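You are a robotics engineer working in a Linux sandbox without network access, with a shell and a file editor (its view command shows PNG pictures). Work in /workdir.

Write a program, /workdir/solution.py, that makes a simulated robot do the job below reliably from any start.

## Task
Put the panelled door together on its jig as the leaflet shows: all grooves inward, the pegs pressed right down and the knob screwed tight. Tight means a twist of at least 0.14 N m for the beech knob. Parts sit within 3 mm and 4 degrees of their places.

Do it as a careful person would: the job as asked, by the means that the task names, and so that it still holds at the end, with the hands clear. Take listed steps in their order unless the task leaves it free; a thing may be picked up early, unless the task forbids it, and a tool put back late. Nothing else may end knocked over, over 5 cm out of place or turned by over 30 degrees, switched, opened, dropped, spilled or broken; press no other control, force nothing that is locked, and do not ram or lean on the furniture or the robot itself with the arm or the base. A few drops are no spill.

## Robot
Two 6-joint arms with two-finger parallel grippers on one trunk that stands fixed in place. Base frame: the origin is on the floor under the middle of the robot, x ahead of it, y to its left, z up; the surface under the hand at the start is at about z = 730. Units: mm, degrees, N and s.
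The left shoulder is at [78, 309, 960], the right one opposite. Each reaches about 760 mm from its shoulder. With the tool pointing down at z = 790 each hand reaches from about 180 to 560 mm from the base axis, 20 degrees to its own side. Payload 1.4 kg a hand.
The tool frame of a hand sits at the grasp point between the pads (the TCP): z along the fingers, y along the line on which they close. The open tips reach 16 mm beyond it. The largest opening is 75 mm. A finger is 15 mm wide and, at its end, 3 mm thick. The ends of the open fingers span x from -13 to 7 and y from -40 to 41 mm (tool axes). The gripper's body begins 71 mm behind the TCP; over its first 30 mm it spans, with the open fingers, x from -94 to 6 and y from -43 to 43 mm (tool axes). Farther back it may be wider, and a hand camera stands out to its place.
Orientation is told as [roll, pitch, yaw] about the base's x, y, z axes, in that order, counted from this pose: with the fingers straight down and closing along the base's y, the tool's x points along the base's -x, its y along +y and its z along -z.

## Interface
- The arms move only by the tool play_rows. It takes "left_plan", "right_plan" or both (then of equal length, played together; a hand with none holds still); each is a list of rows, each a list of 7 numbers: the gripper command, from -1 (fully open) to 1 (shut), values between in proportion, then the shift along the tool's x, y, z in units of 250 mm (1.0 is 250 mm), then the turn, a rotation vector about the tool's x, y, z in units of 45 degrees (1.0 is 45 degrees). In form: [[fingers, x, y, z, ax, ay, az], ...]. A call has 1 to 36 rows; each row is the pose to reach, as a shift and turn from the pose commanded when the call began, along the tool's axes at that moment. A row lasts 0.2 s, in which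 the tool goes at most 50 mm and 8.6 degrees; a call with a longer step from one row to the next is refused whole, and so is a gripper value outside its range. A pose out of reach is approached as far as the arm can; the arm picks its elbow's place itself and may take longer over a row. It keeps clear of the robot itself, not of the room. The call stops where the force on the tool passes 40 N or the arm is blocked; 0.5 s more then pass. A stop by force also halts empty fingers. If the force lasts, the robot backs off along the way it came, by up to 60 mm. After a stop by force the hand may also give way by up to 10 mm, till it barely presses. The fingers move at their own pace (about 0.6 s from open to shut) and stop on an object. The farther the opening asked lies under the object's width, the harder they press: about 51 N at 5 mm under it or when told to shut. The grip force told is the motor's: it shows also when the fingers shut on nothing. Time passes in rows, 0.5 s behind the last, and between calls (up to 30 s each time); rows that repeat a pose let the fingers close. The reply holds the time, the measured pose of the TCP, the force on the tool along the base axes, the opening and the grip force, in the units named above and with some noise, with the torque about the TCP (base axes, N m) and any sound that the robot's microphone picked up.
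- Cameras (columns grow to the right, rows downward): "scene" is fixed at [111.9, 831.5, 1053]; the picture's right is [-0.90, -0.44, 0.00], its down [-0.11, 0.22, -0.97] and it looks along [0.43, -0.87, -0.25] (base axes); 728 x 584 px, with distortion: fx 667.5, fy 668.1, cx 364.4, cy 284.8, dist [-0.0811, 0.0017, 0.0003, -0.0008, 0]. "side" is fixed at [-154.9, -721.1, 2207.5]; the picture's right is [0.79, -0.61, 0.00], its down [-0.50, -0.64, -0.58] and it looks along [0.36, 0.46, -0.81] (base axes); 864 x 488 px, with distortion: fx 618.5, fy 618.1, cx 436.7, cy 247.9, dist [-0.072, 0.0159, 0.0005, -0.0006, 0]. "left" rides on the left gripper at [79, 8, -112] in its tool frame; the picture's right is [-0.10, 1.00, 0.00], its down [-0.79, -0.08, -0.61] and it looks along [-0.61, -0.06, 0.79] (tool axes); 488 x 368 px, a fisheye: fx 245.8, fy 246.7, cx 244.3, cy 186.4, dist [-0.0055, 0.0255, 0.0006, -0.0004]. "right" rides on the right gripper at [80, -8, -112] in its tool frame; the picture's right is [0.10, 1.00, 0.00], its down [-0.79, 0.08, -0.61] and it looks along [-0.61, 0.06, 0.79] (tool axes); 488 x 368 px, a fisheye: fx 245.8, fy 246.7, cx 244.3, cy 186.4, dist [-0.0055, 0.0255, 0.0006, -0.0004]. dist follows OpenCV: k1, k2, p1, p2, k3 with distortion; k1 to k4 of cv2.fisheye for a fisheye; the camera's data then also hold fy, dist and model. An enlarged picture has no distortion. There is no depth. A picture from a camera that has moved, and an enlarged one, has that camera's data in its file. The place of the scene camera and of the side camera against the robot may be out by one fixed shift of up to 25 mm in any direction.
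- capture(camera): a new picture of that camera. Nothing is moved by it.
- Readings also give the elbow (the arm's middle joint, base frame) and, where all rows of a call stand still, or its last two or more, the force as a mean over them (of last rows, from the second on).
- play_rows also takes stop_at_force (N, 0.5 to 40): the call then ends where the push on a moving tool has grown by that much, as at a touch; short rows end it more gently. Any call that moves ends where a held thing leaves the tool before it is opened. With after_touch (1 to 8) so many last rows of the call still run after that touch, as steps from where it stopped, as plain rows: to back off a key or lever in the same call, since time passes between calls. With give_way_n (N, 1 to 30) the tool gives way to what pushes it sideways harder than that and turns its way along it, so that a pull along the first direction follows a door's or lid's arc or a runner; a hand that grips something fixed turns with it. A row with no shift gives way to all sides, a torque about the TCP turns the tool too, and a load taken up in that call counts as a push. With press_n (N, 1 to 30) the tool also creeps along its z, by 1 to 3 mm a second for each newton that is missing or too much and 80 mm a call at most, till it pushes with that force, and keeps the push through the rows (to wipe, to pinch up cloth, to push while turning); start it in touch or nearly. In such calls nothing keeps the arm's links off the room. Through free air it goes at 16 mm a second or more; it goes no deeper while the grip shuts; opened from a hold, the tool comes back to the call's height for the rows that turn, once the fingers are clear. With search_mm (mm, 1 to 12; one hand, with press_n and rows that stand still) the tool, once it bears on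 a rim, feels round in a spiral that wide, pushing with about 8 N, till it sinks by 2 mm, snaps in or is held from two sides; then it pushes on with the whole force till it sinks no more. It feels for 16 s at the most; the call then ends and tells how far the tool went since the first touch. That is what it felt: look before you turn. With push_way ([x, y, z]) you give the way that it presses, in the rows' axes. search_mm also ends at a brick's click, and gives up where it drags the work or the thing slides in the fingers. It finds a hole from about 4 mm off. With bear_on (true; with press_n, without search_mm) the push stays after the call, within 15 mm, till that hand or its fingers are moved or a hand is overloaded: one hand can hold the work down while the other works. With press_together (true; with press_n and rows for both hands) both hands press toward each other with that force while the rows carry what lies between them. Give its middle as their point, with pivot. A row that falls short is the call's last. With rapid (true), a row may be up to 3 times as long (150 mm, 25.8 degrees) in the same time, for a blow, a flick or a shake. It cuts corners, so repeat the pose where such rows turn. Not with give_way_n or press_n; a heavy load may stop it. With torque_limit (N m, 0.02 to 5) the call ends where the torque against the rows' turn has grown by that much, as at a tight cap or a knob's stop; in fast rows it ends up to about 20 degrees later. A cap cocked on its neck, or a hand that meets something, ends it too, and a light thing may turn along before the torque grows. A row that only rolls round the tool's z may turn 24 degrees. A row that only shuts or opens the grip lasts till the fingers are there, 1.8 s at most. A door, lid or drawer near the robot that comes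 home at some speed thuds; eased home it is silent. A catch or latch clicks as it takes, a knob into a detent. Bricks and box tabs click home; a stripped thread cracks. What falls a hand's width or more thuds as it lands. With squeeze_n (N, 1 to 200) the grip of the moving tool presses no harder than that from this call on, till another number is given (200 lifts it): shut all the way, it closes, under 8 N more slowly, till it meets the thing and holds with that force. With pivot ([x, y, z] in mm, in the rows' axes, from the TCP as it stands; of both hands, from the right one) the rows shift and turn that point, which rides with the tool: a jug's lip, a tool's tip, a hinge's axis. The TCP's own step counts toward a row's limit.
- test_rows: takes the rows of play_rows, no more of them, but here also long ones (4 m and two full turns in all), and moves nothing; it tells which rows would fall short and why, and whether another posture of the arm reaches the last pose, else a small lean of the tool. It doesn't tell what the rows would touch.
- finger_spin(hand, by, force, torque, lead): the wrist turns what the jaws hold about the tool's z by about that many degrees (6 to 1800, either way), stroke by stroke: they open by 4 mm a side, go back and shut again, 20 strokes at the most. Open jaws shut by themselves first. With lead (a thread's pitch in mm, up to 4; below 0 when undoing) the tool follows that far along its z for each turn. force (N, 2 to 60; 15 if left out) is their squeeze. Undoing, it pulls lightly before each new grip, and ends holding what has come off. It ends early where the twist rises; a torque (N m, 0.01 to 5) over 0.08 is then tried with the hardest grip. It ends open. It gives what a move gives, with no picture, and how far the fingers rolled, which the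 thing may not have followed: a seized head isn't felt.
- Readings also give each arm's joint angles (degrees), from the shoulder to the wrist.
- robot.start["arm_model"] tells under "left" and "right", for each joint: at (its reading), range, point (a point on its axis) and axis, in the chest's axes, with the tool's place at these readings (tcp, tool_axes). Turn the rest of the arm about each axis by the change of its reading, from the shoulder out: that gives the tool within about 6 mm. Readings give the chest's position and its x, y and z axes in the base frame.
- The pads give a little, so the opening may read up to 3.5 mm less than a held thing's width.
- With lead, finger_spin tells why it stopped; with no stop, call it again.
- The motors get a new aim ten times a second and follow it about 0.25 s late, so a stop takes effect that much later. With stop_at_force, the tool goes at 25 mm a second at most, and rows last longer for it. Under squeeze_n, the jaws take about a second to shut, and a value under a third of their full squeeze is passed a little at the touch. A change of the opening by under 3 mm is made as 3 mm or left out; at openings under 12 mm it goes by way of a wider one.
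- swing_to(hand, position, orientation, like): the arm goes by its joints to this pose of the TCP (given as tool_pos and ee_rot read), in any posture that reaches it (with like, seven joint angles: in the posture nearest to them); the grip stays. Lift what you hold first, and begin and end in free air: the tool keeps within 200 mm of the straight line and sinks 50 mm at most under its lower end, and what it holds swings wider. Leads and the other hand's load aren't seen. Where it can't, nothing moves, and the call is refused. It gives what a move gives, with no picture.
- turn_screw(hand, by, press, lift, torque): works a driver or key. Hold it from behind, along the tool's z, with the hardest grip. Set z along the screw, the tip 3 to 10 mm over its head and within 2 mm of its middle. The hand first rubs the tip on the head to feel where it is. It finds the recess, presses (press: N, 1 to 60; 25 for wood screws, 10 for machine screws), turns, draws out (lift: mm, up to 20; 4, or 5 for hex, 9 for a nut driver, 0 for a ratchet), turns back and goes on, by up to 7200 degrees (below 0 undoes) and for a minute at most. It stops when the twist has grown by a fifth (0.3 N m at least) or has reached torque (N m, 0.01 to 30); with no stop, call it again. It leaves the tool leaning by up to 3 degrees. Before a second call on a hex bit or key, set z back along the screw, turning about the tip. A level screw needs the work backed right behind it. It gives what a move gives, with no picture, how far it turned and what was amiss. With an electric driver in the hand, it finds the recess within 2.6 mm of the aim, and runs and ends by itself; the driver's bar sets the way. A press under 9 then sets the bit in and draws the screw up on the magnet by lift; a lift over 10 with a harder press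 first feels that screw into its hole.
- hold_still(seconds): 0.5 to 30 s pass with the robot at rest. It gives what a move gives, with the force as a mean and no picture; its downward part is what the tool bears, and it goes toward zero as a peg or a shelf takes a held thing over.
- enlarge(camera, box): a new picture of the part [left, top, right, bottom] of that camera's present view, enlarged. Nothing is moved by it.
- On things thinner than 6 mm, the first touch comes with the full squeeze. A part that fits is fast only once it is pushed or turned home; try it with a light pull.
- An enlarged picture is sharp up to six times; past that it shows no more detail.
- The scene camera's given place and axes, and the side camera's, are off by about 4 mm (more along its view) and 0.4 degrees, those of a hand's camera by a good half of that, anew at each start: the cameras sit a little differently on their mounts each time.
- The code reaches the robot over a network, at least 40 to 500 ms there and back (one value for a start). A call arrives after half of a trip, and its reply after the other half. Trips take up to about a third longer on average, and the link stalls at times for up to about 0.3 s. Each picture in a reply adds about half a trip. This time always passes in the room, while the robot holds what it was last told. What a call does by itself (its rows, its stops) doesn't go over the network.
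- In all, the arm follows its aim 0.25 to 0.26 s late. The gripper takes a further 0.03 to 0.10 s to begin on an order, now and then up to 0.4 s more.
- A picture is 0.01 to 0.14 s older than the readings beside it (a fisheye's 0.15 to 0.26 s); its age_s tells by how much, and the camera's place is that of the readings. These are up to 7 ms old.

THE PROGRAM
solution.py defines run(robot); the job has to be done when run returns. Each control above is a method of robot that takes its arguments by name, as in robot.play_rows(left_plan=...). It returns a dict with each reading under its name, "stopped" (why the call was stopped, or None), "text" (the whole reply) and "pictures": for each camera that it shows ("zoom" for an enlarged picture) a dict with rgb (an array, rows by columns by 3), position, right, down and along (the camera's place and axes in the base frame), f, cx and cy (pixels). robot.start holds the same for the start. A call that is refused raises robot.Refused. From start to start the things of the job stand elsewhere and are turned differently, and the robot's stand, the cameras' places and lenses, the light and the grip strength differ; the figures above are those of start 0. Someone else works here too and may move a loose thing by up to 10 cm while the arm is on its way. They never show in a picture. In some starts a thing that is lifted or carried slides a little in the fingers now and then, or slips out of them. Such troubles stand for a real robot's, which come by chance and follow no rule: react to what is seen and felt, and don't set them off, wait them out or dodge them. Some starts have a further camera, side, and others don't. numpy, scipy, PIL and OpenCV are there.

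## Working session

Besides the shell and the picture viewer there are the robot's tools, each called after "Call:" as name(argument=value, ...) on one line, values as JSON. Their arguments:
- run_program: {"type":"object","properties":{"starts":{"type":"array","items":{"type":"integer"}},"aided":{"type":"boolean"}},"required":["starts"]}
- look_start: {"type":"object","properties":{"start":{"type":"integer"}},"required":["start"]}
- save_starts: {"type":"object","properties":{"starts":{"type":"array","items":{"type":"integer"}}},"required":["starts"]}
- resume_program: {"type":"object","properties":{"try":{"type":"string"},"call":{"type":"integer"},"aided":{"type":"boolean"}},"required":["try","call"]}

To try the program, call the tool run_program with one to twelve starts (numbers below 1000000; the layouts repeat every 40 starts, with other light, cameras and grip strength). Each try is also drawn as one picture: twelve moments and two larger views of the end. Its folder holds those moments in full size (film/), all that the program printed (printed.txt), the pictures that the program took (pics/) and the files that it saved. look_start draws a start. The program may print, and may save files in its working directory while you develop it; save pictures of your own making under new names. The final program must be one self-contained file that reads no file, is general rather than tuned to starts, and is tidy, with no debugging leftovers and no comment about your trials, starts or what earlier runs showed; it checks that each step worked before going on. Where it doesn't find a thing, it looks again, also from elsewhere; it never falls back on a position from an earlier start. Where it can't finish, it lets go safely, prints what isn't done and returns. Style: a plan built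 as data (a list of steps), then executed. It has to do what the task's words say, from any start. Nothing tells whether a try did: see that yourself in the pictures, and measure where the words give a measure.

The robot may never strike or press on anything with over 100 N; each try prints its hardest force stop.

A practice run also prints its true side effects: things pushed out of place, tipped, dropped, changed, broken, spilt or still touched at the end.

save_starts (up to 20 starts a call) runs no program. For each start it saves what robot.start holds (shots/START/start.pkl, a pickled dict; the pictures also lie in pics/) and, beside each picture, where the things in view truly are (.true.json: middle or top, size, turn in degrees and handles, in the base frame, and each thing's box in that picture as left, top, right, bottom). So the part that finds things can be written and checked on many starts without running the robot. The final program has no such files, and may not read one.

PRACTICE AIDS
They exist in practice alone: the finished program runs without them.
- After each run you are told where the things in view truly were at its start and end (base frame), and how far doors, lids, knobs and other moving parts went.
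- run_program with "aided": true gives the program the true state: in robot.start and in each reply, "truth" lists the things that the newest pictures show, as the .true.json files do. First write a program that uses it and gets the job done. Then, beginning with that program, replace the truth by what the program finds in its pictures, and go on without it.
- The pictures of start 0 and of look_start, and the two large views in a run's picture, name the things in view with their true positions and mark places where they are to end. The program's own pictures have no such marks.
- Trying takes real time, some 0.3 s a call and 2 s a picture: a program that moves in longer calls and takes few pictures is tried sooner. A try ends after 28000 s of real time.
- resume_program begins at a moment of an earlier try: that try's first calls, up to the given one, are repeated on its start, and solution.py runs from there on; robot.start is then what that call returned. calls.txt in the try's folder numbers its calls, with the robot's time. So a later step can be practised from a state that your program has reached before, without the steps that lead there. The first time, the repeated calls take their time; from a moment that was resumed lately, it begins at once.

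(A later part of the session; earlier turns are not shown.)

```bash
cd /workdir/dev/src; cat 7_job.py 8_plan.py
```

```text
# ------------------------------------------------------------------ the job

KIT = ["knob stile", "middle rail", "end rail", "end rail", "long muntin", "short muntin",
       "long panel", "long panel", "short panel", "short panel", "knob"]
GRIP_FORCE, SPIN_GRIP, LIGHT_GRIP = 40, 15, 6
TIGHT = 0.2    # N m on the knob: the 0.14 that is asked for, and a margin for the reading
# Ever stronger efforts to slide a part that sticks: how far the aim leads it, and by how many mm and degrees it is wagged.
WAGS = [(10, 0, 0), (12, 2, 0.5), (14, 3, 1.5), (16, 4, 2), (18, 5, 3), (22, 6, 3)]
# Where a peg or the knob is tapped down, around the seat as it was seen, till it drops in.
TAPS = np.r_[np.zeros((3, 3)), ring(1.2, 0, 5), ring(2.3, 0, 8)]
TRIES = 5


def tipped(T, lean, ahead=21.6):
    """A panel's pose T, tipped forward on its leading edge: so the hand that holds it leans away from the robot."""
    edge = pose((T[0, 3] + ahead, 0, 0))
    return edge @ pose(turn=(0, lean, 0)) @ inv(edge) @ T


def misplacement(thing):
    """How far a part is from its goal: the larger of its shift in mm and its turn in units of 4/3 degrees."""
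    turn = wrap(yaw_of(thing.T) - yaw_of(thing.goal), thing.shape.period)
    return max(np.linalg.norm(thing.T[:2, 3] - thing.goal[:2, 3]), 0.75 * abs(turn))


class Job:
    def __init__(self, robot):
        self.robot, self.world = robot, World()
        self.arms = [Arm(robot, self.world, name) for name in ("left", "right")]
        hinge = self.world.add_thing("hinge stile", flat(69, 0, 90), 1)
        hinge.goal, hinge.fixed = hinge.T, True
        for kind in KIT:
            self.world.add_thing(kind, flat(0, 300), 0).lost = True

    def use(self, arm):
        """Give this arm the board for itself."""
        for other in self.arms:
            other.idle = other is not arm
            if other.idle:
                other.park()
        return arm

    def inspect(self, point, distance=200, yaws=(0, 90, -90), details=()):
        """Look at a point with whichever hand sees it best."""
        point = np.asarray(point, float)
        options = [(*arm.viewpoint(point, distance, yaws), arm) for arm in self.arms]
        _, T, arm = min(options, key=lambda option: option[0])
        if T is None:
            raise Trouble("no hand can see that place")
        self.use(arm).travel(T)
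        return arm, arm.look(*details)

    def find_jig(self):
        world = self.world
        views = {name: View(picture) for name, picture in self.robot.start["pictures"].items()}
        for arm in self.arms:
            views[arm.name].hide_gripper(arm.mount.T, arm.gap)
        world.find_board(views.values())
        for arm in self.arms:
            look = [views[arm.name]] if arm.command is None else arm.shoot()
            for y in (100, 0, 200, None):
                if world.first_fit(arm, look):
                    break
                T = None if y is None else arm.viewpoint(np.array([30, y * arm.side, 0]), 370, (0, 45, -45))[1]
                if T is None:
                    raise Trouble("the jig was not found")
                self.use(arm).travel(T)
                look = arm.shoot()
        for x, y in PEG_RACK:
            world.add_thing("peg", flat(x, y, 0, 2), 0.7)

    def search(self):
        """Look over the board till every part is found, beginning where a lost one was last."""
        rounds = [([(0, y) for y in (305, 100, -100, -305)], 325, (90, -90, 0)),
                  (list(itertools.product((-100, 100), (330, 110, -110, -330))), 290, (0, 45, -45))]
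        views = []
        for spots, distance, yaws in rounds:
            while spots and (lost := [thing for thing in self.world.things if thing.lost]):
                spots.sort(key=lambda spot: math.dist(spot, lost[0].T[:2, 3]))
                arm, _ = self.inspect((*spots.pop(0), 10), distance, yaws)
                views += arm.views
                self.world.find_lost(views[-2:])
        missing = [thing.kind for thing in self.world.things if thing.lost]
        if missing:
            raise Trouble("not found: " + ", ".join(missing))

    # -- taking and laying down

    def pick(self, grasp):
        """Take a thing with this grasp and lift it clear. Tells whether it is in the hand."""
        arm, thing, world = self.use(grasp.arm), grasp.thing, self.world
        _, planned, lean, gap = grasp.pick_cost(arm.obstacles(thing))
        turn, back = inv(thing.T) @ planned, grasp.rise * planned[:3, :3] @ (0, -math.tan(lean * RAD), 1)
        arm.set_gap(gap)
        arm.travel(moved(grasp.tool(planned, lean), *back))
        fit = arm.look()[thing]
        if thing.lost or fit.poor or np.abs(thing.T @ turn - planned)[:2].dot((40, 40, 0, 1)).max() > 8:
            return False
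        tool = grasp.tool(thing.T @ turn, lean)
        arm.settle(tool, 1.2, lead=arm.line(arm.pose(), moved(tool, *(0.1 * back)), 6))
        if abs(lean) > 12:
            self.drag_out(grasp, tool, back)
            return False
        arm.set_gap(0, squeeze_n=GRIP_FORCE)
        if not -4.5 < arm.gap - grasp.width < 2:
            arm.set_gap(gap)
            arm.slide(moved(tool, *back))
            world.disturb(thing, 5)
            return False
        world.attach(thing, arm, turn)
        off, across = inv(grasp.hold @ thing.T), grasp.hold[:3, 1]    # the pads centre the thing and square it
        off = pose(off[:3, 3] - across * (off[:3, 3] @ across), across * (turn_of(off) @ across))
        thing.T, arm.load, arm.grasp = inv(off @ grasp.hold), thing, grasp
        world.blur(thing.index, np.multiply((0.4, 0.4, 0.3, 0.6, 0.6, 0.5), 1 + abs(lean) / 3))
        arm.slide(moved(tool, *back))
        return True

    def drag_out(self, grasp, tool, back):
        """A hand that has to lean steeply can't grip, but its upper finger can draw the thing to where it can."""
        arm, thing, way = grasp.arm, grasp.thing, unit(back[:2])
        arm.set_gap(grasp.width + 7)
        arm.play(arm.trembling(arm.line(moved(tool, z=-3), moved(tool, *(30 * way), -3), 2.5)))
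        arm.slide(moved(tool, *(26 * way), -1), 2)
        arm.slide(moved(arm.pose(), *back))
        self.world.put(thing, moved(thing.T, *(28 * way)), np.multiply(4, LYING))
        arm.look()

    def check_load(self, grasp, *details):
        """Look how the thing sits in the fingers."""
        arm, load, world = grasp.arm, grasp.thing, self.world
        arm.views = arm.shoot(details)
        before, results = world.save(), []
        for spread in (1, 4, 8):
            world.blur(load.index, grasp.slip * spread)
            fit = world.take_in(arm, arm.views)[load]
            if fit.share > 0.8 and fit.worst > 0.5 or fit.count < 25 and spread == 1:
                return
            results.append((spread / 50 - max(fit.share, 0.6), world.save()))
            world.restore(before)
        world.restore(cheapest(results)[1])

    def bring(self, grasp, T, height=2.0):
        """Carry the load to rest this high over T."""
        arm = grasp.arm
        arm.travel(arm.holding(moved(T, z=height + 8)))
        self.check_load(grasp)
        for _ in range(3):
            arm.settle(arm.holding(moved(T, z=height)), tries=1)
            self.check_load(grasp)
            if np.linalg.norm(grasp.thing.pose()[:3, 3] - moved(T, z=height)[:3, 3]) < 4.5:
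                return
            arm.slide(arm.holding(moved(T, z=height + 8)))
        raise Trouble(f"the {grasp.thing.kind} does not come down at its place")

    def release(self, grasp, room=20.0):
        """Let go of the load, which lies on something, draw the hand up and look at it."""
        arm, thing = grasp.arm, grasp.thing
        arm.play([arm.q - SETTLING_BIAS] * 2)
        T = thing.pose()
        arm.set_gap(min(75, grasp.width + room), squeeze_n=200)
        arm.load = None
        self.world.put(thing, flat(T[0, 3], T[1, 3], yaw_of(T)), np.multiply(1.5, LYING))
        arm.slide(moved(arm.pose(), z=grasp.rise), 4)
        return arm.look()[thing]

    def put_down(self, grasp, T):
        arm = grasp.arm
        T = grasp.strain([T], arm.obstacles(), grasp.gap)[1][0]
        self.bring(grasp, T)
        arm.play(arm.shaken(arm.aim(arm.holding(T), (0, 0, -2))))
        self.release(grasp)

    def take(self, thing, stations):
        """Get the thing into a hand that can bring it through the stations. Gives the grasp, and the stations turned to suit."""
        for _ in range(8):
            if thing.hand is not None:
                grasp = thing.hand.grasp
                cost, turned = grasp.work_cost(stations, grasp.arm.obstacles())
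                if cost < math.inf:
                    return grasp, turned
                self.lay_aside(grasp)
            if thing.lost:
                self.search()
            cost, grasp, via = plan_grasp(self.arms, thing, stations)
            if cost == math.inf:
                raise Trouble(f"no hand can take the {thing.kind} to its place")
            if self.pick(grasp):
                self.check_load(grasp)
                if via is not None:
                    self.put_down(grasp, via)
        raise Trouble(f"the {thing.kind} could not be taken")

    def spare_places(self, thing):
        """Free places outside the work area, the nearest first."""
        here = thing.pose()
        places = [T for T in free_places(self.arms[0], thing, self.arms[0].obstacles(thing)) if not in_the_way(thing, T)]
        return sorted(places, key=lambda T: np.linalg.norm(T[:2, 3] - here[:2, 3]) + abs(wrap(yaw_of(T) - yaw_of(here), 180)))

    def lay_aside(self, grasp):
        things = grasp.arm.obstacles()
        T = next((T for T in self.spare_places(grasp.thing) if grasp.strain([T], things, grasp.gap)[0] < 6), None)
        if T is None:
            raise Trouble(f"there is no room to lay the {grasp.thing.kind} down")
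        self.put_down(grasp, T)

    def clear_way(self):
        """Find what is lost, and take loose parts out of the work area."""
        self.search()
        for thing in self.world.things:
            if thing.kind in KIT and thing.goal is None and in_the_way(thing, thing.pose()):
                self.lay_aside(self.take(thing, self.spare_places(thing)[:1])[0])

    # -- sliding parts together

    def stir(self, mm):
        """The parts of the door may have shifted."""
        for thing in self.world.things:
            if thing.goal is not None and thing.hand is None:
                self.world.disturb(thing, mm)

    def feed(self, grasp, start, end, beyond):
        """Slide the load along the board from start to end, wagging it where it sticks. Tells whether it got there.

        The grip is light, so the load stays flat however the soft wrist gives. The aim may lie so far beyond the end.
        """
        arm, load, hold = grasp.arm, grasp.thing, inv(grasp.thing.T)
        arm.play(arm.shaken(arm.aim(start @ hold, (0, 0, -2.5))))
        if not grasp.round:
            arm.set_gap(0, squeeze_n=LIGHT_GRIP)
        level = moved(end, start[0, 3] - end[0, 3])
        stalls, trim, origin = 0, 0.0, (level @ hold)[0, 3]

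        def aim(x, lead, y=0.0, yaw=0.0):
            T = moved(level, x + 0.5 * lead, y + trim) @ flat(0, 0, yaw)
            return arm.aim(tipped(T, np.clip(tilt_of(start) - x - lead, 0, tilt_of(start))) @ hold, (0.1 * lead, 0, -2))

        while stalls < len(WAGS):
            (lead, sway, turn), was, x = WAGS[stalls], load.pose()[0, 3], arm.pose()[0, 3] - origin
            lead = min(lead + 12 * (x > 15 and not stalls), end[0, 3] + beyond + 2 * stalls - was)
            phases = np.arange(16 if stalls else 6 + lead // 3) * math.pi / 4
            rows = [aim(x, lead * min(1, (k + 1) / (3 + lead / 4)), sway * math.sin(a), -turn * math.cos(a)) for k, a in enumerate(phases)]
            arm.play(arm.trembling(rows + [aim(x, lead)]))
            self.stir(0.4)
            self.check_load(grasp)
            if load.pose()[2, 3] > 5 + tilt_of(start) / 4:
                break
            if load.pose()[0, 3] > end[0, 3] - (1.0 if beyond > 5 else 4.0):
                return True
            stalls = 0 if load.pose()[0, 3] > was + 3 else stalls + 1
            trim = np.clip(trim + 0.6 * (start[1, 3] - load.pose()[1, 3]), -3, 3)
        return False

    def withdraw(self, grasp, start):
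        """Slide the load back out of the door and let it lie there."""
        arm = grasp.arm
        T = arm.holding(moved(start, -4))
        arm.play(arm.trembling([arm.aim(U, (-0.5, 0, -1.5)) for U in blend(arm.pose(), T, 4 + rows_between(arm.pose(), T, 3, 2))]))
        self.stir(1.5)
        self.check_load(grasp)
        self.release(grasp, 12)

    def nudge(self, thing, goal):
        """Push a lying thing on along x with shut fingers; the push ends short of the goal rather than beyond it."""
        _, arm, touch = plan_push(self.arms, thing, thing.T[1, 3], goal)
        if arm is None:
            raise Trouble(f"no hand can push the {thing.kind}")
        touch, behind = moved(touch, arm.play_of_tip - thing.T[0, 3]), moved(touch, -6)
        self.use(arm).set_gap(0, squeeze_n=200)
        arm.travel(moved(behind, z=22))
        arm.look()
        arm.settle(behind, tries=1, lead=arm.line(arm.pose(), moved(behind, z=3), 6))
        tip = inv(touch) @ (*touch[:2, 3], 10, 1)
        x, aim = thing.T[0, 3] - 3, goal[0, 3] - 1.5
        for _ in range(6):
            arm.play(arm.trembling(arm.line(arm.pose(), moved(touch, aim), 2.5) + [arm.aim(moved(touch, aim))] * 3, 1.0))
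            x = max(x, (arm.pose() @ tip)[0] - touch[0, 3])
            if x > goal[0, 3] - 0.6:
                break
            aim += min(0.8 * (goal[0, 3] - x), 3)
        self.world.put(thing, moved(thing.T, max(0, x - thing.T[0, 3])), np.multiply(1.5, LYING))
        self.stir(0.3)
        back = moved(arm.pose(), -6)
        arm.follow(arm.line(arm.pose(), back, 2) + arm.line(back, moved(back, -4, 0, 24), 6))
        arm.look()
        arm.play_of_tip = np.clip(arm.play_of_tip + 0.7 * (x - thing.T[0, 3]), -1, 3)

    def choose(self, kind, goal, stations):
        """The part that is meant for this goal: of those not yet used, the easiest to bring there."""
        alike = [t for t in self.world.things if t.kind == kind]
        free = [t for t in alike if t.goal is not None and np.abs(t.goal - goal)[:2, 3].max() < 20] or [t for t in alike if t.goal is None]
        thing = min(free, key=lambda t: plan_grasp(self.arms, t, stations)[0]) if len(free) > 1 else free[0]
        thing.goal = goal
        return thing

    def slide_in(self, kind, goal, entry, let_go):
        """Slide a part in along x from entry. It is let go at let_go, and pushed on with the fingertips if that is short."""
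        goal = flat(*goal)
        stations = [moved(goal, x - goal[0, 3]) for x in (entry, let_go)]
        thing = self.choose(kind, goal, stations)
        if not thing.fixed:
            if thing.hand is None:
                self.clear_way()
            if "panel" in kind:
                grasps, things = Grasp.options(self.arms, thing), self.arms[0].obstacles(thing)
                stations[0] = cheapest([(lean / 2 + min(g.work_cost([T, stations[1]], things)[0] for g in grasps), T)
                                        for lean in (0, 4, 8, 12) for T in [tipped(stations[0], lean)]])[1]
            grasp, (start, end) = self.take(thing, stations)
            self.bring(grasp, start)
            held_home = let_go == goal[0, 3]
            try:
                if not self.feed(grasp, start, end, 8 if held_home else 1):
                    raise Trouble(f"the {kind} sticks")
            except Trouble:
                if thing.hand is None:
                    thing.fixed = not thing.lost and thing.T[0, 3] > entry + 12
                else:
                    self.withdraw(grasp, start)
                raise
            self.release(grasp, 20 if held_home else 9)
            thing.fixed = True
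        for _ in range(4):
            if thing.T[0, 3] < goal[0, 3] - 1.3:
                self.nudge(thing, goal)
        if thing.T[0, 3] < goal[0, 3] - 3:
            raise Trouble(f"the {kind} does not go home")

    # -- pegs and knob

    def part(self, kind):
        return next(thing for thing in self.world.things if thing.kind == kind)

    def set_in(self, thing, stile, spot, mouth, depth):
        """Take a peg or the knob and tap it down on its seat, a spot on a stile, till it drops in by about that depth.

        A touch beside the seat tells its height in the fingers, and each landing corrects the next aim.
        Gives the grasp, and the tool's pose as a function of the load's height.
        """
        def seat(z, yaw=0.0):
            return flat(*apply(stile.T, (*spot, 0))[:2], yaw, z)

        grasp, (over, _) = self.take(thing, [seat(mouth + 14), seat(mouth - depth)])
        arm, trim, top = grasp.arm, np.zeros(3), stile.shape.holes[0][2]
        beside = np.array([0, -np.sign(spot[0]) * (12 + 0.6 * grasp.width), 0])

        def tool(z):
            return arm.holding(seat(z, yaw_of(over)))

        def tap(aside, high, low):
            arm.tap(*(moved(tool(z), *(aside + trim)) for z in (high, low)))
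            miss = seat(0)[:2, 3] + aside[:2] - thing.pose()[:2, 3]
            trim[:2] = (trim[:2] + 0.6 * miss).clip(-4, 4)

        for k, aside in enumerate(np.tile(TAPS, (2, 1))):
            if k % 8 == 0:
                arm.travel(moved(tool(mouth + 14), *beside))
                self.stir(0.5)
                self.check_load(grasp)
                tap(beside, top + 12, top - 8)
                self.world.blur(thing.index, (0.3, 0, 1.5, 0, 0, 0))
                self.world.rests_at(thing, top - 0.5)
                self.check_load(grasp, seat(top)[:3, 3] + beside / 2)
                arm.slide(moved(tool(mouth + 10), *beside))
            tap(aside, mouth + 12, mouth - depth)
            if thing.pose()[2, 3] < mouth - 2.8:
                return grasp, tool
        raise Trouble(f"the {thing.kind} does not find its seat")

    def press_peg(self, stile, hole):
        stile = self.part(stile)
        spot = stile.shape.holes[hole][:2]
        seat = flat(*apply(stile.T, (*spot, 0))[:2])
        peg = self.choose("peg", seat, [moved(seat, z=z) for z in (34, 14)])
        if not peg.fixed:
            self.sink_peg(peg, stile, spot)
        arm = next(arm for arm in self.arms if not arm.idle)
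        for _ in range(3):
            if "snap" not in arm.heard:
                self.press_top(arm, peg)
        if "snap" not in arm.heard or peg.T[2, 3] > PEG_HOME + 3:
            raise Trouble("the peg is not right down")

    def sink_peg(self, peg, stile, spot):
        """Work a peg down through the stile and the tenon, and press it as hard as the grip holds."""
        grasp, tool = self.set_in(peg, stile, spot, 20, 7)
        arm = grasp.arm
        closing = stile.kind == "knob stile"    # a push toward the fence keeps that stile's joints closed
        arm.heard = ""
        for push, radius in ((4, 0), (10, 3), (16, 6), (24, 6)):
            heights = np.linspace(peg.pose()[2, 3] - 2, PEG_HOME - 1 - push / 4, 12)
            path = ring(radius, 0, 12, closing * push) * np.minimum(np.arange(1, 13) / 3, 1)[:, None]
            arm.follow([arm.aim(moved(tool(z), *p)) for z, p in zip(heights, path)])
            if not PEG_HOME + 6 < peg.pose()[2, 3] < 16:
                break
        if peg.pose()[2, 3] > PEG_HOME + 6:
            raise Trouble("the peg does not go down")
        arm.press(tool(peg.pose()[2, 3]), (5, 9, 13), closing)
        arm.set_gap(grasp.gap, squeeze_n=200)
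        arm.load = None
        self.world.put(peg, flat(*apply(stile.T, (*spot, 0))[:2], 0, PEG_HOME), (0.2, 0.2, 3, 0, 0, 0))
        peg.fixed = True
        arm.slide(moved(arm.pose(), z=grasp.rise + 3), 4)
        arm.look(apply(peg.T, (0, 0, 30)))

    def press_top(self, arm, peg):
        """Press on the top of a peg with shut fingertips."""
        arm.set_gap(0)
        tips = apply(arm.pose(), [(x, 0, TIP) for x in (0, 2.5, 5)])
        T, trim = moved(arm.pose(), *(apply(peg.T, (0, 0, 34)) - tips[np.argmin(tips[:, 2] - (0, 0.2, 0))])), np.zeros(3)
        for _ in range(5):
            arm.tap(moved(T, *trim[:2], 10), moved(T, *trim[:2], -6))
            miss = T[:3, 3] - arm.pose()[:3, 3]
            if np.linalg.norm(miss[:2]) < 1.5 and miss[2] < 4:
                break
            trim += 0.6 * miss
        arm.press(arm.pose(), (8, 14, 20, 25, 30, 35))
        arm.slide(moved(T, z=14), 4)
        arm.look(apply(peg.T, (0, 0, 30)))

    def set_knob(self):
        stile, knob = self.part("knob stile"), self.part("knob")
        grasp, tool = self.set_in(knob, stile, (STUD, 0), 32, 9)
        arm = grasp.arm
        arm.play(arm.shaken(arm.aim(tool(25), (0, 0, -3))))
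        if knob.pose()[2, 3] > 28:
            raise Trouble("the knob does not go on its stud")
        arm.play(arm.shaken(arm.aim(tool(26)), 4, 1.2))
        arm.set_gap(grasp.gap)
        arm.load, knob.fixed = None, True
        self.world.put(knob, flat(*apply(stile.T, (STUD, 0, 0))[:2], 0, 24), (0.2, 0.2, 0, 0, 0, 0))
        arm.slide(moved(arm.pose(), z=grasp.rise), 4)

    def on_knob(self, grasp, yaw):
        """The tool's pose around the knob on its stud."""
        return grasp.tool(flat(*apply(self.part("knob stile").T, (STUD, 0, 0))[:2], yaw, grasp.thing.T[2, 3]))

    def grip_knob(self, grasp, yaw, force, tolerance):
        """Look, come round the knob with open fingers, and shut them."""
        arm = grasp.arm
        self.stir(0.7)
        arm.look()
        T = self.on_knob(grasp, yaw)
        if np.abs(arm.pose() - T)[:3, 3].max() > tolerance:
            arm.settle(T, tolerance, lead=arm.line(arm.pose(), moved(T, z=1), 6))
        arm.set_gap(0, squeeze_n=force)
        if abs(arm.gap - grasp.width + 1) > 3:
            raise Trouble("the knob is not on its stud")

    def screw_knob(self):
        """Spin the knob down in strokes with a light grip, which slips when it seats; then tighten it with a firm one."""
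        knob = self.part("knob")
        _, grasp, first, sweep, firm_from = plan_spin(self.arms, knob)
        arm, squeeze, yaws = self.use(grasp.arm), SPIN_GRIP, [first]
        arm.set_gap(grasp.gap)
        arm.travel(moved(self.on_knob(grasp, first), z=grasp.rise))
        for _ in range(3600 // sweep):
            firm, last = squeeze > SPIN_GRIP, yaws[-1]
            yaws = np.linspace(firm_from, firm_from - FIRM_STROKE, 10) if firm else np.linspace(first, first - sweep, 2 + sweep // 8)
            if last != yaws[0]:
                arm.follow([arm.aim(self.on_knob(grasp, yaw)) for yaw in np.linspace(last, yaws[0], 2 + int(abs(last - yaws[0])) // 8)[1:]])
            self.grip_knob(grasp, yaws[0], squeeze, 2 if firm else 3.5)
            arm.follow([arm.aim(self.on_knob(grasp, yaw), (firm * min(k + 1, 4), 0, -1.5)) for k, yaw in enumerate(yaws[1:])])
            twist = arm.reply[arm.name + "_moment"][2]
            if firm:
                arm.follow([arm.aim(self.on_knob(grasp, yaws[-1]), (push, 0, 0)) for push in (3, 2, 1, 0)])
            arm.set_gap(grasp.gap)
            if firm and twist > TIGHT:
                print(f"The knob is tight at {twist:.2f} N m.")
                arm.slide(moved(arm.pose(), z=grasp.rise), 4)
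                return
            knob.T = moved(knob.T, z=-min((yaws[0] - yaws[-1]) / 360, knob.T[2, 3] - 20))
            squeeze = min(max(squeeze + 7, 23), 46) if twist > 0.065 else SPIN_GRIP
        raise Trouble("the knob does not get tight")

    def square_door(self):
        """The twist may have racked the frame within the play of its pegs: push it shut and square by the knob."""
        stile = self.part("knob stile")
        _, grasp, _, _, yaw = plan_spin(self.arms, self.part("knob"))
        arm, yaw = self.use(grasp.arm), yaw - FIRM_STROKE / 2
        arm.set_gap(grasp.gap)
        arm.travel(moved(self.on_knob(grasp, yaw), z=grasp.rise))
        for effort in (1, 1.5, 2, None):
            self.stir(1)
            arm.look()
            if misplacement(stile) < 1.2 or effort is None:
                break
            self.grip_knob(grasp, yaw, 25, 1.5)
            T, aside = self.on_knob(grasp, yaw), -effort * np.clip(stile.T[1, 3], -1.5, 1.5)
            shares = np.r_[np.linspace(0.2, 1, 5), np.ones(12), np.linspace(1, 0, 6)]
            arm.play(arm.trembling([arm.aim(T, np.multiply(share, (5 + 2 * effort, aside + (-1) ** (k // 2), 0))) for k, share in enumerate(shares)]))
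            arm.set_gap(grasp.gap)
            arm.slide(moved(arm.pose(), z=grasp.rise), 4)
        if misplacement(stile) > 2.5:
            raise Trouble("the door is not square")

    # -- beginning, mishaps and end

    def check_door(self):
        """Look at both ends of the door: every part has to be at its place."""
        self.stir(0.5)
        for y in (90, -90):
            self.inspect((-12, y, 15), 240)
        astray = [t.kind for t in self.world.things if t.goal is not None and not t.shape.round and misplacement(t) > 3]
        if astray:
            raise Trouble("not at their places: " + ", ".join(astray))

    def attempt(self, name, step, arguments):
        """Do a step, beginning it again where it goes wrong."""
        for tries_left in reversed(range(TRIES)):
            try:
                return step(self, **arguments)
            except (Trouble, self.robot.Refused) as trouble:
                if not tries_left:
                    raise
                print(f"{name}: {trouble}. Trying again.")
                self.free_hands()

    def free_hands(self):
        """Open and raise each hand that is down among the parts without a load."""
        for arm in self.arms:
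            if arm.load is None and arm.pose()[2, 3] < 60:
                arm.resume()
                if arm.gap > 3:
                    arm.set_gap(arm.gap + 10)
                arm.slide(moved(arm.pose(), z=70 - arm.pose()[2, 3]), 4)

    def finish(self):
        """Lay down what is still held, and take the hands away."""
        for arm in self.arms:
            try:
                if arm.load is not None:
                    self.lay_aside(arm.grasp)
                self.free_hands()
                arm.park()
            except (Trouble, self.robot.Refused) as trouble:
                print(f"The {arm.name} hand is not clear: {trouble}.")


# ------------------------------------------------------------------ the plan

# Each step: what it does, the method, and the method's arguments. Goals are (x, y, yaw) on the board.
PLAN = [
    ("finding the jig", Job.find_jig, {}),
    ("finding the parts", Job.search, {}),
    ("middle rail", Job.slide_in, dict(kind="middle rail", goal=(-11.5, 26, 0), entry=-43, let_go=-11.5)),
    ("right end rail", Job.slide_in, dict(kind="end rail", goal=(-11.5, -140, 0), entry=-43, let_go=-11.5)),
    ("left end rail", Job.slide_in, dict(kind="end rail", goal=(-11.5, 140, 180), entry=-43, let_go=-11.5)),
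    ("first short panel", Job.slide_in, dict(kind="short panel", goal=(27, 82, 90), entry=-106, let_go=9)),
    ("first long panel", Job.slide_in, dict(kind="long panel", goal=(27, -56, 90), entry=-106, let_go=9)),
    ("long muntin", Job.slide_in, dict(kind="long muntin", goal=(-11.5, -56, 90), entry=-93, let_go=-30)),
    ("short muntin", Job.slide_in, dict(kind="short muntin", goal=(-11.5, 82, 90), entry=-93, let_go=-30)),
    ("second short panel", Job.slide_in, dict(kind="short panel", goal=(-50, 82, 90), entry=-106, let_go=-68)),
    ("second long panel", Job.slide_in, dict(kind="long panel", goal=(-50, -56, 90), entry=-106, let_go=-68)),
    ("knob stile", Job.slide_in, dict(kind="knob stile", goal=(-92.5, 0, 90), entry=-124, let_go=-92.5)),
    ("left peg of the knob stile", Job.press_peg, dict(stile="knob stile", hole=1)),
    ("left peg of the hinge stile", Job.press_peg, dict(stile="hinge stile", hole=1)),
    ("right peg of the knob stile", Job.press_peg, dict(stile="knob stile", hole=0)),
    ("right peg of the hinge stile", Job.press_peg, dict(stile="hinge stile", hole=0)),
    ("knob on its stud", Job.set_knob, {}),
    ("knob screwed tight", Job.screw_knob, {}),
    ("squaring the door", Job.square_door, {}),
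    ("check of the door", Job.check_door, {}),
]


def run(robot):
    job, todo = Job(robot), list(PLAN)
    try:
        while todo:
            job.attempt(*todo[0])
            todo.pop(0)
        print("The door is put together.")
    except (Trouble, robot.Refused) as trouble:
        print(f"Stopped: {trouble}. Not done: {'; '.join(name for name, _, _ in todo)}.")
    job.finish()
```

```bash
cd /workdir/dev/src; cat 2_shapes.py 5_arm.py
```

```text
# ------------------------------------------------------------------ the parts and the gripper

DARK, SIDE, TOP, UNSURE = 0, 1, 2, -9    # how light a face looks


def ring(radius, z, count=16, x=0.0, y=0.0):
    a = np.arange(count) * 2 * math.pi / count
    return np.c_[x + radius * np.cos(a), y + radius * np.sin(a), np.full(count, float(z))]


class Shape:
    """A union of boxes (x0, x1, y0, y1, z0, z1, tone of the sides, tone of the top), long along x.

    Holes are (x, y, z, radius). A turned part also has a profile of (radius, z), maybe a waist's height, and a tone.
    """

    def __init__(self, boxes, holes=(), profile=(), waist=-1, tone=TOP, period=180, step=4.0):
        table = np.array(boxes, float)
        self.boxes, self.tones = table[:, :6].reshape(-1, 3, 2), table[:, 6:].astype(int)
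        self.bounds = np.stack([self.boxes[:, :, 0].min(0), self.boxes[:, :, 1].max(0)], 1)
        self.length, self.width, self.height = self.bounds[:, 1] - self.bounds[:, 0]
        self.holes, self.tone, self.period, self.round = holes, tone, 15 if profile else period, bool(profile)
        self.skin, self.waist = np.concatenate([ring(r, z, 48) for r, z in profile]) if profile else None, waist
        self.weight = 6e-6 * np.diff(self.boxes).prod(1).sum()
        self.edges, self.edge_ways = self.sample_edges(step)

    def contains(self, points):
        p = points[:, None, :]
        return ((p > self.boxes[:, :, 0]) & (p < self.boxes[:, :, 1])).all(2).any(1)

    def sample_edges(self, step):
        """Points on the outer edges of the union, with the direction of each edge."""
        points, ways = [], []
        for box, axis in itertools.product(self.boxes, range(3)):
            a, b = (axis + 1) % 3, (axis + 2) % 3
            count = max(1, int((box[axis, 1] - box[axis, 0]) / step))
            for i, j in itertools.product((0, 1), repeat=2):
                p = np.zeros((count, 3))
                p[:, axis] = np.linspace(*box[axis], 2 * count + 1)[1::2]
                p[:, a], p[:, b] = box[a, i], box[b, j]
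                around = [0.1 * (s * np.eye(3)[a] + t * np.eye(3)[b]) for s in (-1, 1) for t in (-1, 1)]
                p = p[sum(self.contains(p + d).astype(int) for d in around) == 1]
                points.append(p)
                ways.append(np.tile(np.eye(3)[axis], (len(p), 1)))
        return np.concatenate(points), np.concatenate(ways)


def block(x, y, z0, z1, side=SIDE, top=TOP):
    """A box; a single number for x or y is a half width."""
    x, y = ((-v, v) if np.isscalar(v) else sorted(v) for v in (x, y))
    return (*x, *y, z0, z1, side, top)


def grooved(length, width, core, top=19.7):
    return [block(length, width, 0, 6.4, top=UNSURE), block(length, core, 6.4, 13.5, UNSURE), block(length, width, 13.5, top)]


def stile(groove_side):
    boxes = grooved(160, 19, (12 * groove_side, -19 * groove_side), 20)
    boxes += [block((150.5 * end, 160 * end), 19, 6.4, 13.5) for end in (-1, 1)]
    if groove_side < 0:
        boxes.append(block((STUD - 3, STUD + 3), 3, 20, 32, UNSURE, UNSURE))
    return Shape(boxes, [(x, 3 * groove_side, 20, 5.2) for x in (-PEG_Y, PEG_Y)], period=360)


def muntin(length):
    return Shape(grooved(length, 14.85, 8.3, 19.5) + [block(length + 5, 8.3, 7.8, 12.35)], step=3)


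def panel(length):
    return Shape([block(length - 6.2, 21.6, 0, 7.8, UNSURE), block(length, 27.73, 7.8, 12.4),
                  block(length - 12, 16, 12.4, 18, TOP)])


STUD, PEG_Y, PEG_HOME, TENON_END = 26.0, 138.0, 3.0, 89.7
PEG_RACK = [(-128, -205 - 38 * i) for i in range(4)]
SHAPES = {
    "board": Shape([block(173, 400, -20, 0, TOP, DARK)], step=10),
    "jig": Shape([block((89, 100), 174, 0, 11.8), block((55, 89), (160.7, 174), 0, 11.8),
                  block((55, 89), (-160.7, -174), 0, 11.8), block((-142, -114), (-333.3, -191), 0, 14.4)]),
    "pedestal": Shape([block((-70, 163), 432, 790, 853, UNSURE, UNSURE)], step=500),
    "hinge stile": stile(1),
    "knob stile": stile(-1),
    "end rail": Shape(grooved(61.85, 19.95, (-19.95, 13)) + [block(TENON_END, (-9.6, 13.6), 7.8, 12.35)],
                      [(x, 2, 12.35, 5.9) for x in (-78.1, 78.1)], period=360),
    "middle rail": Shape(grooved(61.85, 17.9, 11) + [block(TENON_END, 11.6, 7.8, 12.35)]),
    "long muntin": muntin(63.7),
    "short muntin": muntin(37.7),
    "long panel": panel(68.63),
    "short panel": panel(42.66),
    "peg": Shape([block(5, 5, 0, 34, UNSURE, UNSURE)], profile=[(3.85, 0), (5, 1.6), (5, 32.4), (3.85, 34)], tone=DARK),
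    "knob": Shape([block(15, 15, 0, 30, UNSURE, UNSURE)], waist=7,
                  profile=[(10, 0), (10, 2.5), (9, 11.5), (13, 13.7), (15, 17), (15, 24), (13, 27.6), (8, 29.6), (1, 30)]),
}

# Cross-sections of a finger from its tip back: tool z, the span in tool x, the thickness.
FINGER = np.array([[16, -2, 7, 2.5], [8, -10, 7, 4.5], [0, -18, 7, 6], [-19, -35, 7, 10.5],
                   [-35, -55, 7, 17], [-45, -90, 8, 25], [-52, -94, 8, 28], [-60, -94, 8, 28]])
TIP = 16.0
# The two outlines of an open finger that meet at its tip, as the hand's camera sees them.
FINGER_OUTLINES = [((-7, 37.3, 10), (-24, 37.9, -7)), ((7, 40, 13), (7, 43.1, -4))]


def finger_corners(gap, sign):
    """The four corners of each cross-section of one finger, in the tool frame."""
    return np.array([[(x, sign * (gap / 2 + y), z) for x in (back, front) for y in (0, thick)]
                     for z, back, front, thick in FINGER])


# ------------------------------------------------------------------ moving an arm

# The joints stick by about this many degrees. A fading shake of that size lets them settle on their aim.
STICTION = np.array([0.3, 0.72, -0.6, 0.6, 0.66, 0.52])
SETTLING_BIAS = np.array([-0.05, 0.02, 0.15, -0.05, -0.06, -0.08])
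STIFFNESS = np.array([80, 80, 80, 11, 11, 11]) * 1000 * RAD    # N mm per degree
PARKED = (270, 420, 1000)


class Trouble(Exception):
    """A step did not go as planned."""


def hand_points(gap):
    """Points on the fingers, the gripper's body and the camera, in the tool frame, with a radius each."""
    points = []
    for sign in (-1, 1):
        sections = finger_corners(gap, sign)
        for a, b in zip(sections, sections[1:]):
            for corners in np.linspace(a, b, 2, endpoint=False):
                count = 2 + int((corners[2, 0] - corners[0, 0]) / 14)
                points += [np.linspace(corners[k], corners[k + 2], count) for k in (0, 1)]
    fingers = np.concatenate(points)
    body = np.array(list(itertools.product((-94, -60, -26, 8), (-45, 0, 45), (-60, -100))))
    balls = np.array([(79, 0, -118, 28), (45, 0, -118, 12), (-44, 0, -130, 32), (-44, 0, -180, 38), (-44, 0, -240, 45)])
    return np.r_[fingers, body, balls[:, :3]], np.r_[np.zeros(len(fingers)), np.full(len(body), 3), balls[:, 3]]


def distances(shape, T, points):
    """Signed distance of each point to a shape at pose T."""
    p = apply(inv(T), points)[:, None]
    beyond = np.maximum(shape.boxes[:, :, 0] - p, p - shape.boxes[:, :, 1])
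    return (np.linalg.norm(np.maximum(beyond, 0), axis=2) + np.minimum(beyond.max(2), 0)).min(1)


def blend(A, B, count):
    """Poses on the straight way from A (left out) to B."""
    turn = turn_of(inv(A) @ B)
    out = []
    for s in np.arange(1, count + 1) / count:
        T = A @ pose(turn=turn * s)
        T[:3, 3] = A[:3, 3] + s * (B[:3, 3] - A[:3, 3])
        out.append(T)
    return out


def rows_between(A, B, mm, degrees):
    return max(1, math.ceil(max(np.linalg.norm(A[:3, 3] - B[:3, 3]) / mm, np.linalg.norm(turn_of(inv(A) @ B)) / degrees)))


class Arm(ArmModel):
    """One arm: its moves, its looks and what it may bump into."""

    def __init__(self, robot, world, name):
        start = robot.start
        tool = from_reading(start[name + "_tool_pos"], start[name + "_ee_rot"])
        super().__init__(world, 1 if name == "left" else -1, tool, View(start["pictures"][name]).given)
        self.robot, self.name = robot, name
        self.command, self.grip, self.load, self.reply, self.views = None, -1.0, None, start, []
        self.idle, self.play_of_tip, self.heard, self.grasp = False, 1.0, "", None

    # -- what is possible

    def reach(self, T, margin=2.0):
        """Joint readings for T if the arm can comfortably get there, else None."""
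        q = self.joints_for(T)
        if q is not None and q[2] > 31 and (q > JOINT_LIMITS[:, 0] + margin).all() and (q < JOINT_LIMITS[:, 1] - margin).all():
            return q
        return None

    def stretch(self, T):
        """A cost for how near the arm comes to its limits at T; inf beyond them."""
        q = self.reach(T)
        if q is None:
            return math.inf
        margin = np.minimum(q - JOINT_LIMITS[:, 0], JOINT_LIMITS[:, 1] - q).min()
        return max(0, 70 - q[2]) / 20 + max(0, 10 - margin) / 4 + (q[4] / 90 - 1) ** 2 + (q[5] / 150) ** 2 + 0.5 * self.idle

    def room(self, points, radii, things):
        """The least distance of these balls from the pedestal, the leaflet and the things, given as (shape, pose)."""
        x, y, z = points.T
        leaflet = np.maximum(0.89 * (196 + 0.51 * z - x), np.maximum(np.abs(y) - 400, z - 260))
        least = min((leaflet - radii).min(), (distances(SHAPES["pedestal"], self.world.base.T, points) - radii).min() - 4)
        low = z - radii < 60
        for shape, T in things:
            if low.any() and np.linalg.norm(points[low] - T[:3, 3], axis=1).min() < shape.length + shape.width:
                least = min(least, (distances(shape, T, points[low]) - radii[low]).min())
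        return least

    def allowance(self, q, gap):
        """How far the hand is, by its readings, from where the robot holds it off its own pedestal and shoulder."""
        T = forward(self.side, q)
        if T[0, 3] > 330:
            return math.inf
        points, radii = hand_points(gap)
        camera = np.linalg.norm(apply(T, (79, 0, -118))[:2] - self.shoulder[:2, 3])
        return min(camera - 88, (distances(SHAPES["pedestal"], np.eye(4), apply(T, points)) - radii).min() - 3)

    def clearance(self, T, gap, things):
        (points, radii), q = hand_points(gap), self.joints_for(T)
        return -math.inf if q is None else min(self.room(apply(T, points), radii, things), self.allowance(q, gap))

    def hidden(self, T, point):
        """Whether, with the tool at T, the pedestal stands between the camera and this point's surroundings."""
        eye = apply(T, self.mount.T[:3, 3])
        return cast([self.world.base], eye, unit(point + ring(25, 0, 4) - eye))[2].max() >= 0

    def obstacles(self, *but):
        return [(t.shape, t.T) for t in self.world.known() if t.hand is None and t is not self.world.board and t not in but]

    def carried_points(self):
        points, radii = hand_points(self.gap)
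        if self.load is not None:
            points = np.r_[points, apply(self.load.T, self.load.shape.edges[::2])]
        return points, np.pad(radii, (0, len(points) - len(radii)))

    # -- the robot's calls

    def note(self, reply):
        self.reply, self.gap = reply, reply[self.name + "_finger_gap"]
        self.heard += str(reply.get("heard", ""))
        self.set_reading(from_reading(reply[self.name + "_tool_pos"], reply[self.name + "_ee_rot"]))

    def play(self, joints):
        """Run through these joint positions, a row each."""
        weight = np.array([0, 0, 0 if self.load is None else self.load.shape.weight])
        aims = [forward(self.side, q + self.give(q, weight)) for q in joints]
        while aims:
            if self.command is None:
                self.resume()
            poses = [self.command]
            while aims and len(poses) + rows_between(poses[-1], aims[0], 45, 8) <= 37:
                poses += blend(poses[-1], aims[0], rows_between(poses[-1], aims.pop(0), 45, 8))
            self.command = poses[-1]
            self.send([(D[:3, 3], turn_of(D)) for D in inv(poses[0]) @ poses[1:]])

    def send(self, steps, **options):
        """Play rows. Where they are stopped or fall short, the arm's aim is no longer known."""
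        rows = [[self.grip, *(np.divide(shift, 250).tolist()), *(np.divide(turn, 45).tolist())] for shift, turn in steps]
        self.note(self.robot.play_rows(**{self.name + "_plan": rows}, **options))
        stopped = self.reply["stopped"]
        if stopped or "out of reach" in self.reply["text"]:
            self.command = None
        if stopped and self.load is not None:
            self.note(self.robot.play_rows(**{self.name + "_plan": [[self.grip] + [0.0] * 6] * 5}))
        if self.load is not None and self.gap < self.grasp.width - 5:
            thing, self.load = self.load, None
            self.world.let_fall(thing)
            raise Trouble(f"the {thing.kind} slipped out of the fingers")
        if stopped:
            raise Trouble(f"the {self.name} arm was {stopped}")

    def resume(self):
        """Make the arm's aim known again, by aiming at where it stands."""
        self.command = forward(self.side, self.q)
        place, angles = to_reading(self.command)
        with contextlib.suppress(self.robot.Refused):
            self.note(self.robot.swing_to(hand=self.name, position=place, orientation=angles, like=self.reply[self.name + "_joint angles"]))

    def set_gap(self, gap, **options):
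        self.grip = float(np.clip(1 - gap / 37.5, -1, 1))
        self.send([(np.zeros(3), np.zeros(3))] * 2, **options)

    # -- moves in the board's frame

    def line(self, A, B, mm):
        return [self.nearest(T) for T in blend(A, B, rows_between(A, B, mm, mm / 2.5))]

    def inward(self, T):
        return unit((self.world.base.T @ self.shoulder)[:2, 3] - T[:2, 3])

    def nearest(self, T):
        """Joint readings for T, drawn in a little if the arm would be stretched straight there."""
        for back in range(12):
            q = self.joints_for(moved(T, *(back * self.inward(T))))
            if q is not None and q[2] > 19:
                return q
        raise Trouble(f"the {self.name} arm can't reach that far")

    def give(self, q, force):
        """How far beyond q the joints must aim for the fingertips to push with this force."""
        T, points, axes = chain(self.side, q)
        return (np.cross(apply(T, (0, 0, 10)) - points, force @ self.stand()[:3, :3]) * axes).sum(1) / STIFFNESS

    def aim(self, T, force=(0, 0, 0)):
        q = self.nearest(T)
        return q + self.give(q, np.asarray(force, float))

    def holding(self, T):
        """The tool's pose that puts the load at T."""
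        return T @ inv(self.load.T)

    def shaken(self, q, rows=10, size=2.4):
        return [q - SETTLING_BIAS + STICTION * a * (-1) ** k for k, a in enumerate(np.linspace(size, 0.7, rows))] + [q - SETTLING_BIAS]

    def trembling(self, joints, size=1.2):
        return [q - SETTLING_BIAS + STICTION * size * (-1) ** k for k, q in enumerate(joints)] + [joints[-1] - SETTLING_BIAS]

    def follow(self, joints):
        """Run along these joint positions, each joint's aim leading it by what its friction takes."""
        steps = np.diff([self.q, *joints], axis=0)
        aims = [q - SETTLING_BIAS + 0.7 * np.abs(STICTION) * np.tanh(step / 0.1) for q, step in zip(joints, steps)]
        self.play(aims + [aims[-1], joints[-1] - SETTLING_BIAS])

    def slide(self, T, mm=6.0):
        """Go straight to T, so many mm a row."""
        self.follow(self.line(self.pose(), T, mm))

    def tap(self, high, low):
        """Go up to high, and come down to low with every joint moving one way only, so that it lands alike each time."""
        q0, q1, band = self.nearest(high), self.nearest(low), np.abs(STICTION)
        way = np.where(q1 - q0 > band / 2, 1, -1)
        run_up = q0 - way * band * 2.2 * (np.abs(q1 - q0) < 2.5 * band)
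        self.play([run_up] * 3 + [q0 + (q1 - q0) * s + 0.8 * way * band - SETTLING_BIAS for s in (0, 0.25, 0.5, 0.7, 0.87, 1)])

    def press(self, T, forces, aside=0.0):
        """Press down at T, ever harder till something snaps, and ease off again."""
        force = 0
        for force in itertools.takewhile(lambda _: "snap" not in self.heard, forces):
            self.play(self.trembling([self.aim(T, (aside, 0, -force))] * 5))
            if self.pose()[2, 3] < T[2, 3] - 6 - force / 5:
                break
        self.play(self.trembling([self.aim(T, (0, 0, -force * share)) for share in (0.6, 0.3, 0, 0)]))

    def settle(self, T, tolerance=1.0, tries=3, lead=()):
        """Come to rest at T. Gives the error that is left, in mm."""
        q, trim = self.nearest(T), np.zeros(6)
        for _ in range(tries):
            self.play([*lead, *self.shaken(q + trim)])
            error = np.linalg.norm(self.pose()[:3, 3] - T[:3, 3])
            if error < tolerance:
                break
            trim, lead = (trim + 0.7 * (q - self.q)).clip(-1, 1), ()
        return error

    def raised(self, T, height, points):
        """T lifted till the lowest of these points is that high, and drawn in toward the shoulder if it must be."""
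        up = moved(T, z=max(0.0, height - apply(T, points)[:, 2].min()))
        return next((U for back in range(0, 60, 4) for U in [moved(up, *(back * self.inward(T)))] if self.reach(U, 0) is not None), None)

    def route(self, T):
        """Joint positions that lead to T: straight up, across by the joints as low as is clear, straight down."""
        here, (points, radii), things = self.pose(), self.carried_points(), self.obstacles()
        best = None
        for height in (16, 34, 50, 75, 110, 150):
            start, end = self.raised(here, height, points), self.raised(T, height, points)
            if start is None or end is None:
                continue
            q0, q1 = self.joints_for(start), self.joints_for(end)
            count = max(rows_between(start, end, 22, 6), math.ceil(np.abs(q1 - q0).max() / 7))
            across = [q0 + (q1 - q0) * (0.5 - 0.5 * math.cos(s)) for s in np.linspace(0, math.pi, math.ceil(1.25 * count) + 1)]
            placed = [apply(self.pose_at(q), points) for q in across]
            least = [min(self.room(p, radii, things), p[:, 2].min(), self.allowance(q, self.gap) + 8) for p, q in zip(placed, across)]
            spare = min(np.subtract(least, np.minimum(11, np.linspace(least[0], least[-1], len(least)) + 3 * (height > 40))))
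            spare = min(spare, min(least) - (11 if height < 40 else 0))
            if best is None or spare > best[0]:
                best = spare, self.line(here, start, 10) + across[1:] + self.line(end, T, 8)
            if spare > -3.5 * (height > 40):
                return best[1]
        if best is None or best[0] < -8:
            raise Trouble(f"the {self.name} arm finds no clear way")
        return best[1]

    def travel(self, T):
        self.follow(self.route(T))

    def park(self):
        T = self.world.base.T @ moved(TOOL_DOWN, PARKED[0], PARKED[1] * self.side, PARKED[2])
        if np.linalg.norm(self.pose()[:3, 3] - T[:3, 3]) > 50:
            self.travel(T)

    # -- looking

    def shoot(self, details=()):
        """A picture of the hand's camera, and enlarged ones around these points."""
        wide = View(self.robot.capture(camera=self.name)["pictures"][self.name])
        views = [wide]
        for point in details:
            px = wide.project(apply(inv(self.camera()), [point]))[0]
            corner = (px - 100).clip(0, wide.size - 200).round().astype(int).tolist()
            reply = self.robot.enlarge(camera=self.name, box=corner + [c + 200 for c in corner])
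            views.append(View(reply["pictures"]["zoom"]))
        return views

    def look(self, *details):
        self.views = self.shoot(details)
        return self.world.take_in(self, self.views)

    def viewpoint(self, point, distance, yaws):
        """The best tool pose from which the camera sees this point clear of the fingers, with its cost."""
        options = []
        for (rank, yaw), pitch, lean in itertools.product(enumerate(yaws), (10, 0, -12, -25), (0, -15, 15)):
            T = flat(0, 0, yaw) @ pose(turn=(0, pitch, 0)) @ pose(turn=(lean, 0, 0)) @ TOOL_DOWN
            T[:3, 3] = point - apply(T, self.mount.T[:3, 3] + distance * unit(np.array([-0.25, 0, 1])))
            q = self.reach(T, 6)
            if q is not None and q[2] > 40 and self.clearance(T, 75, self.obstacles()) > 15:
                options.append((rank + abs(pitch - 5) / 8 + abs(lean) / 6 + abs(q[0] - 15) / 25 + 20 * self.hidden(T, point), T))
        return min(options, key=lambda option: option[0], default=(math.inf, None))
```

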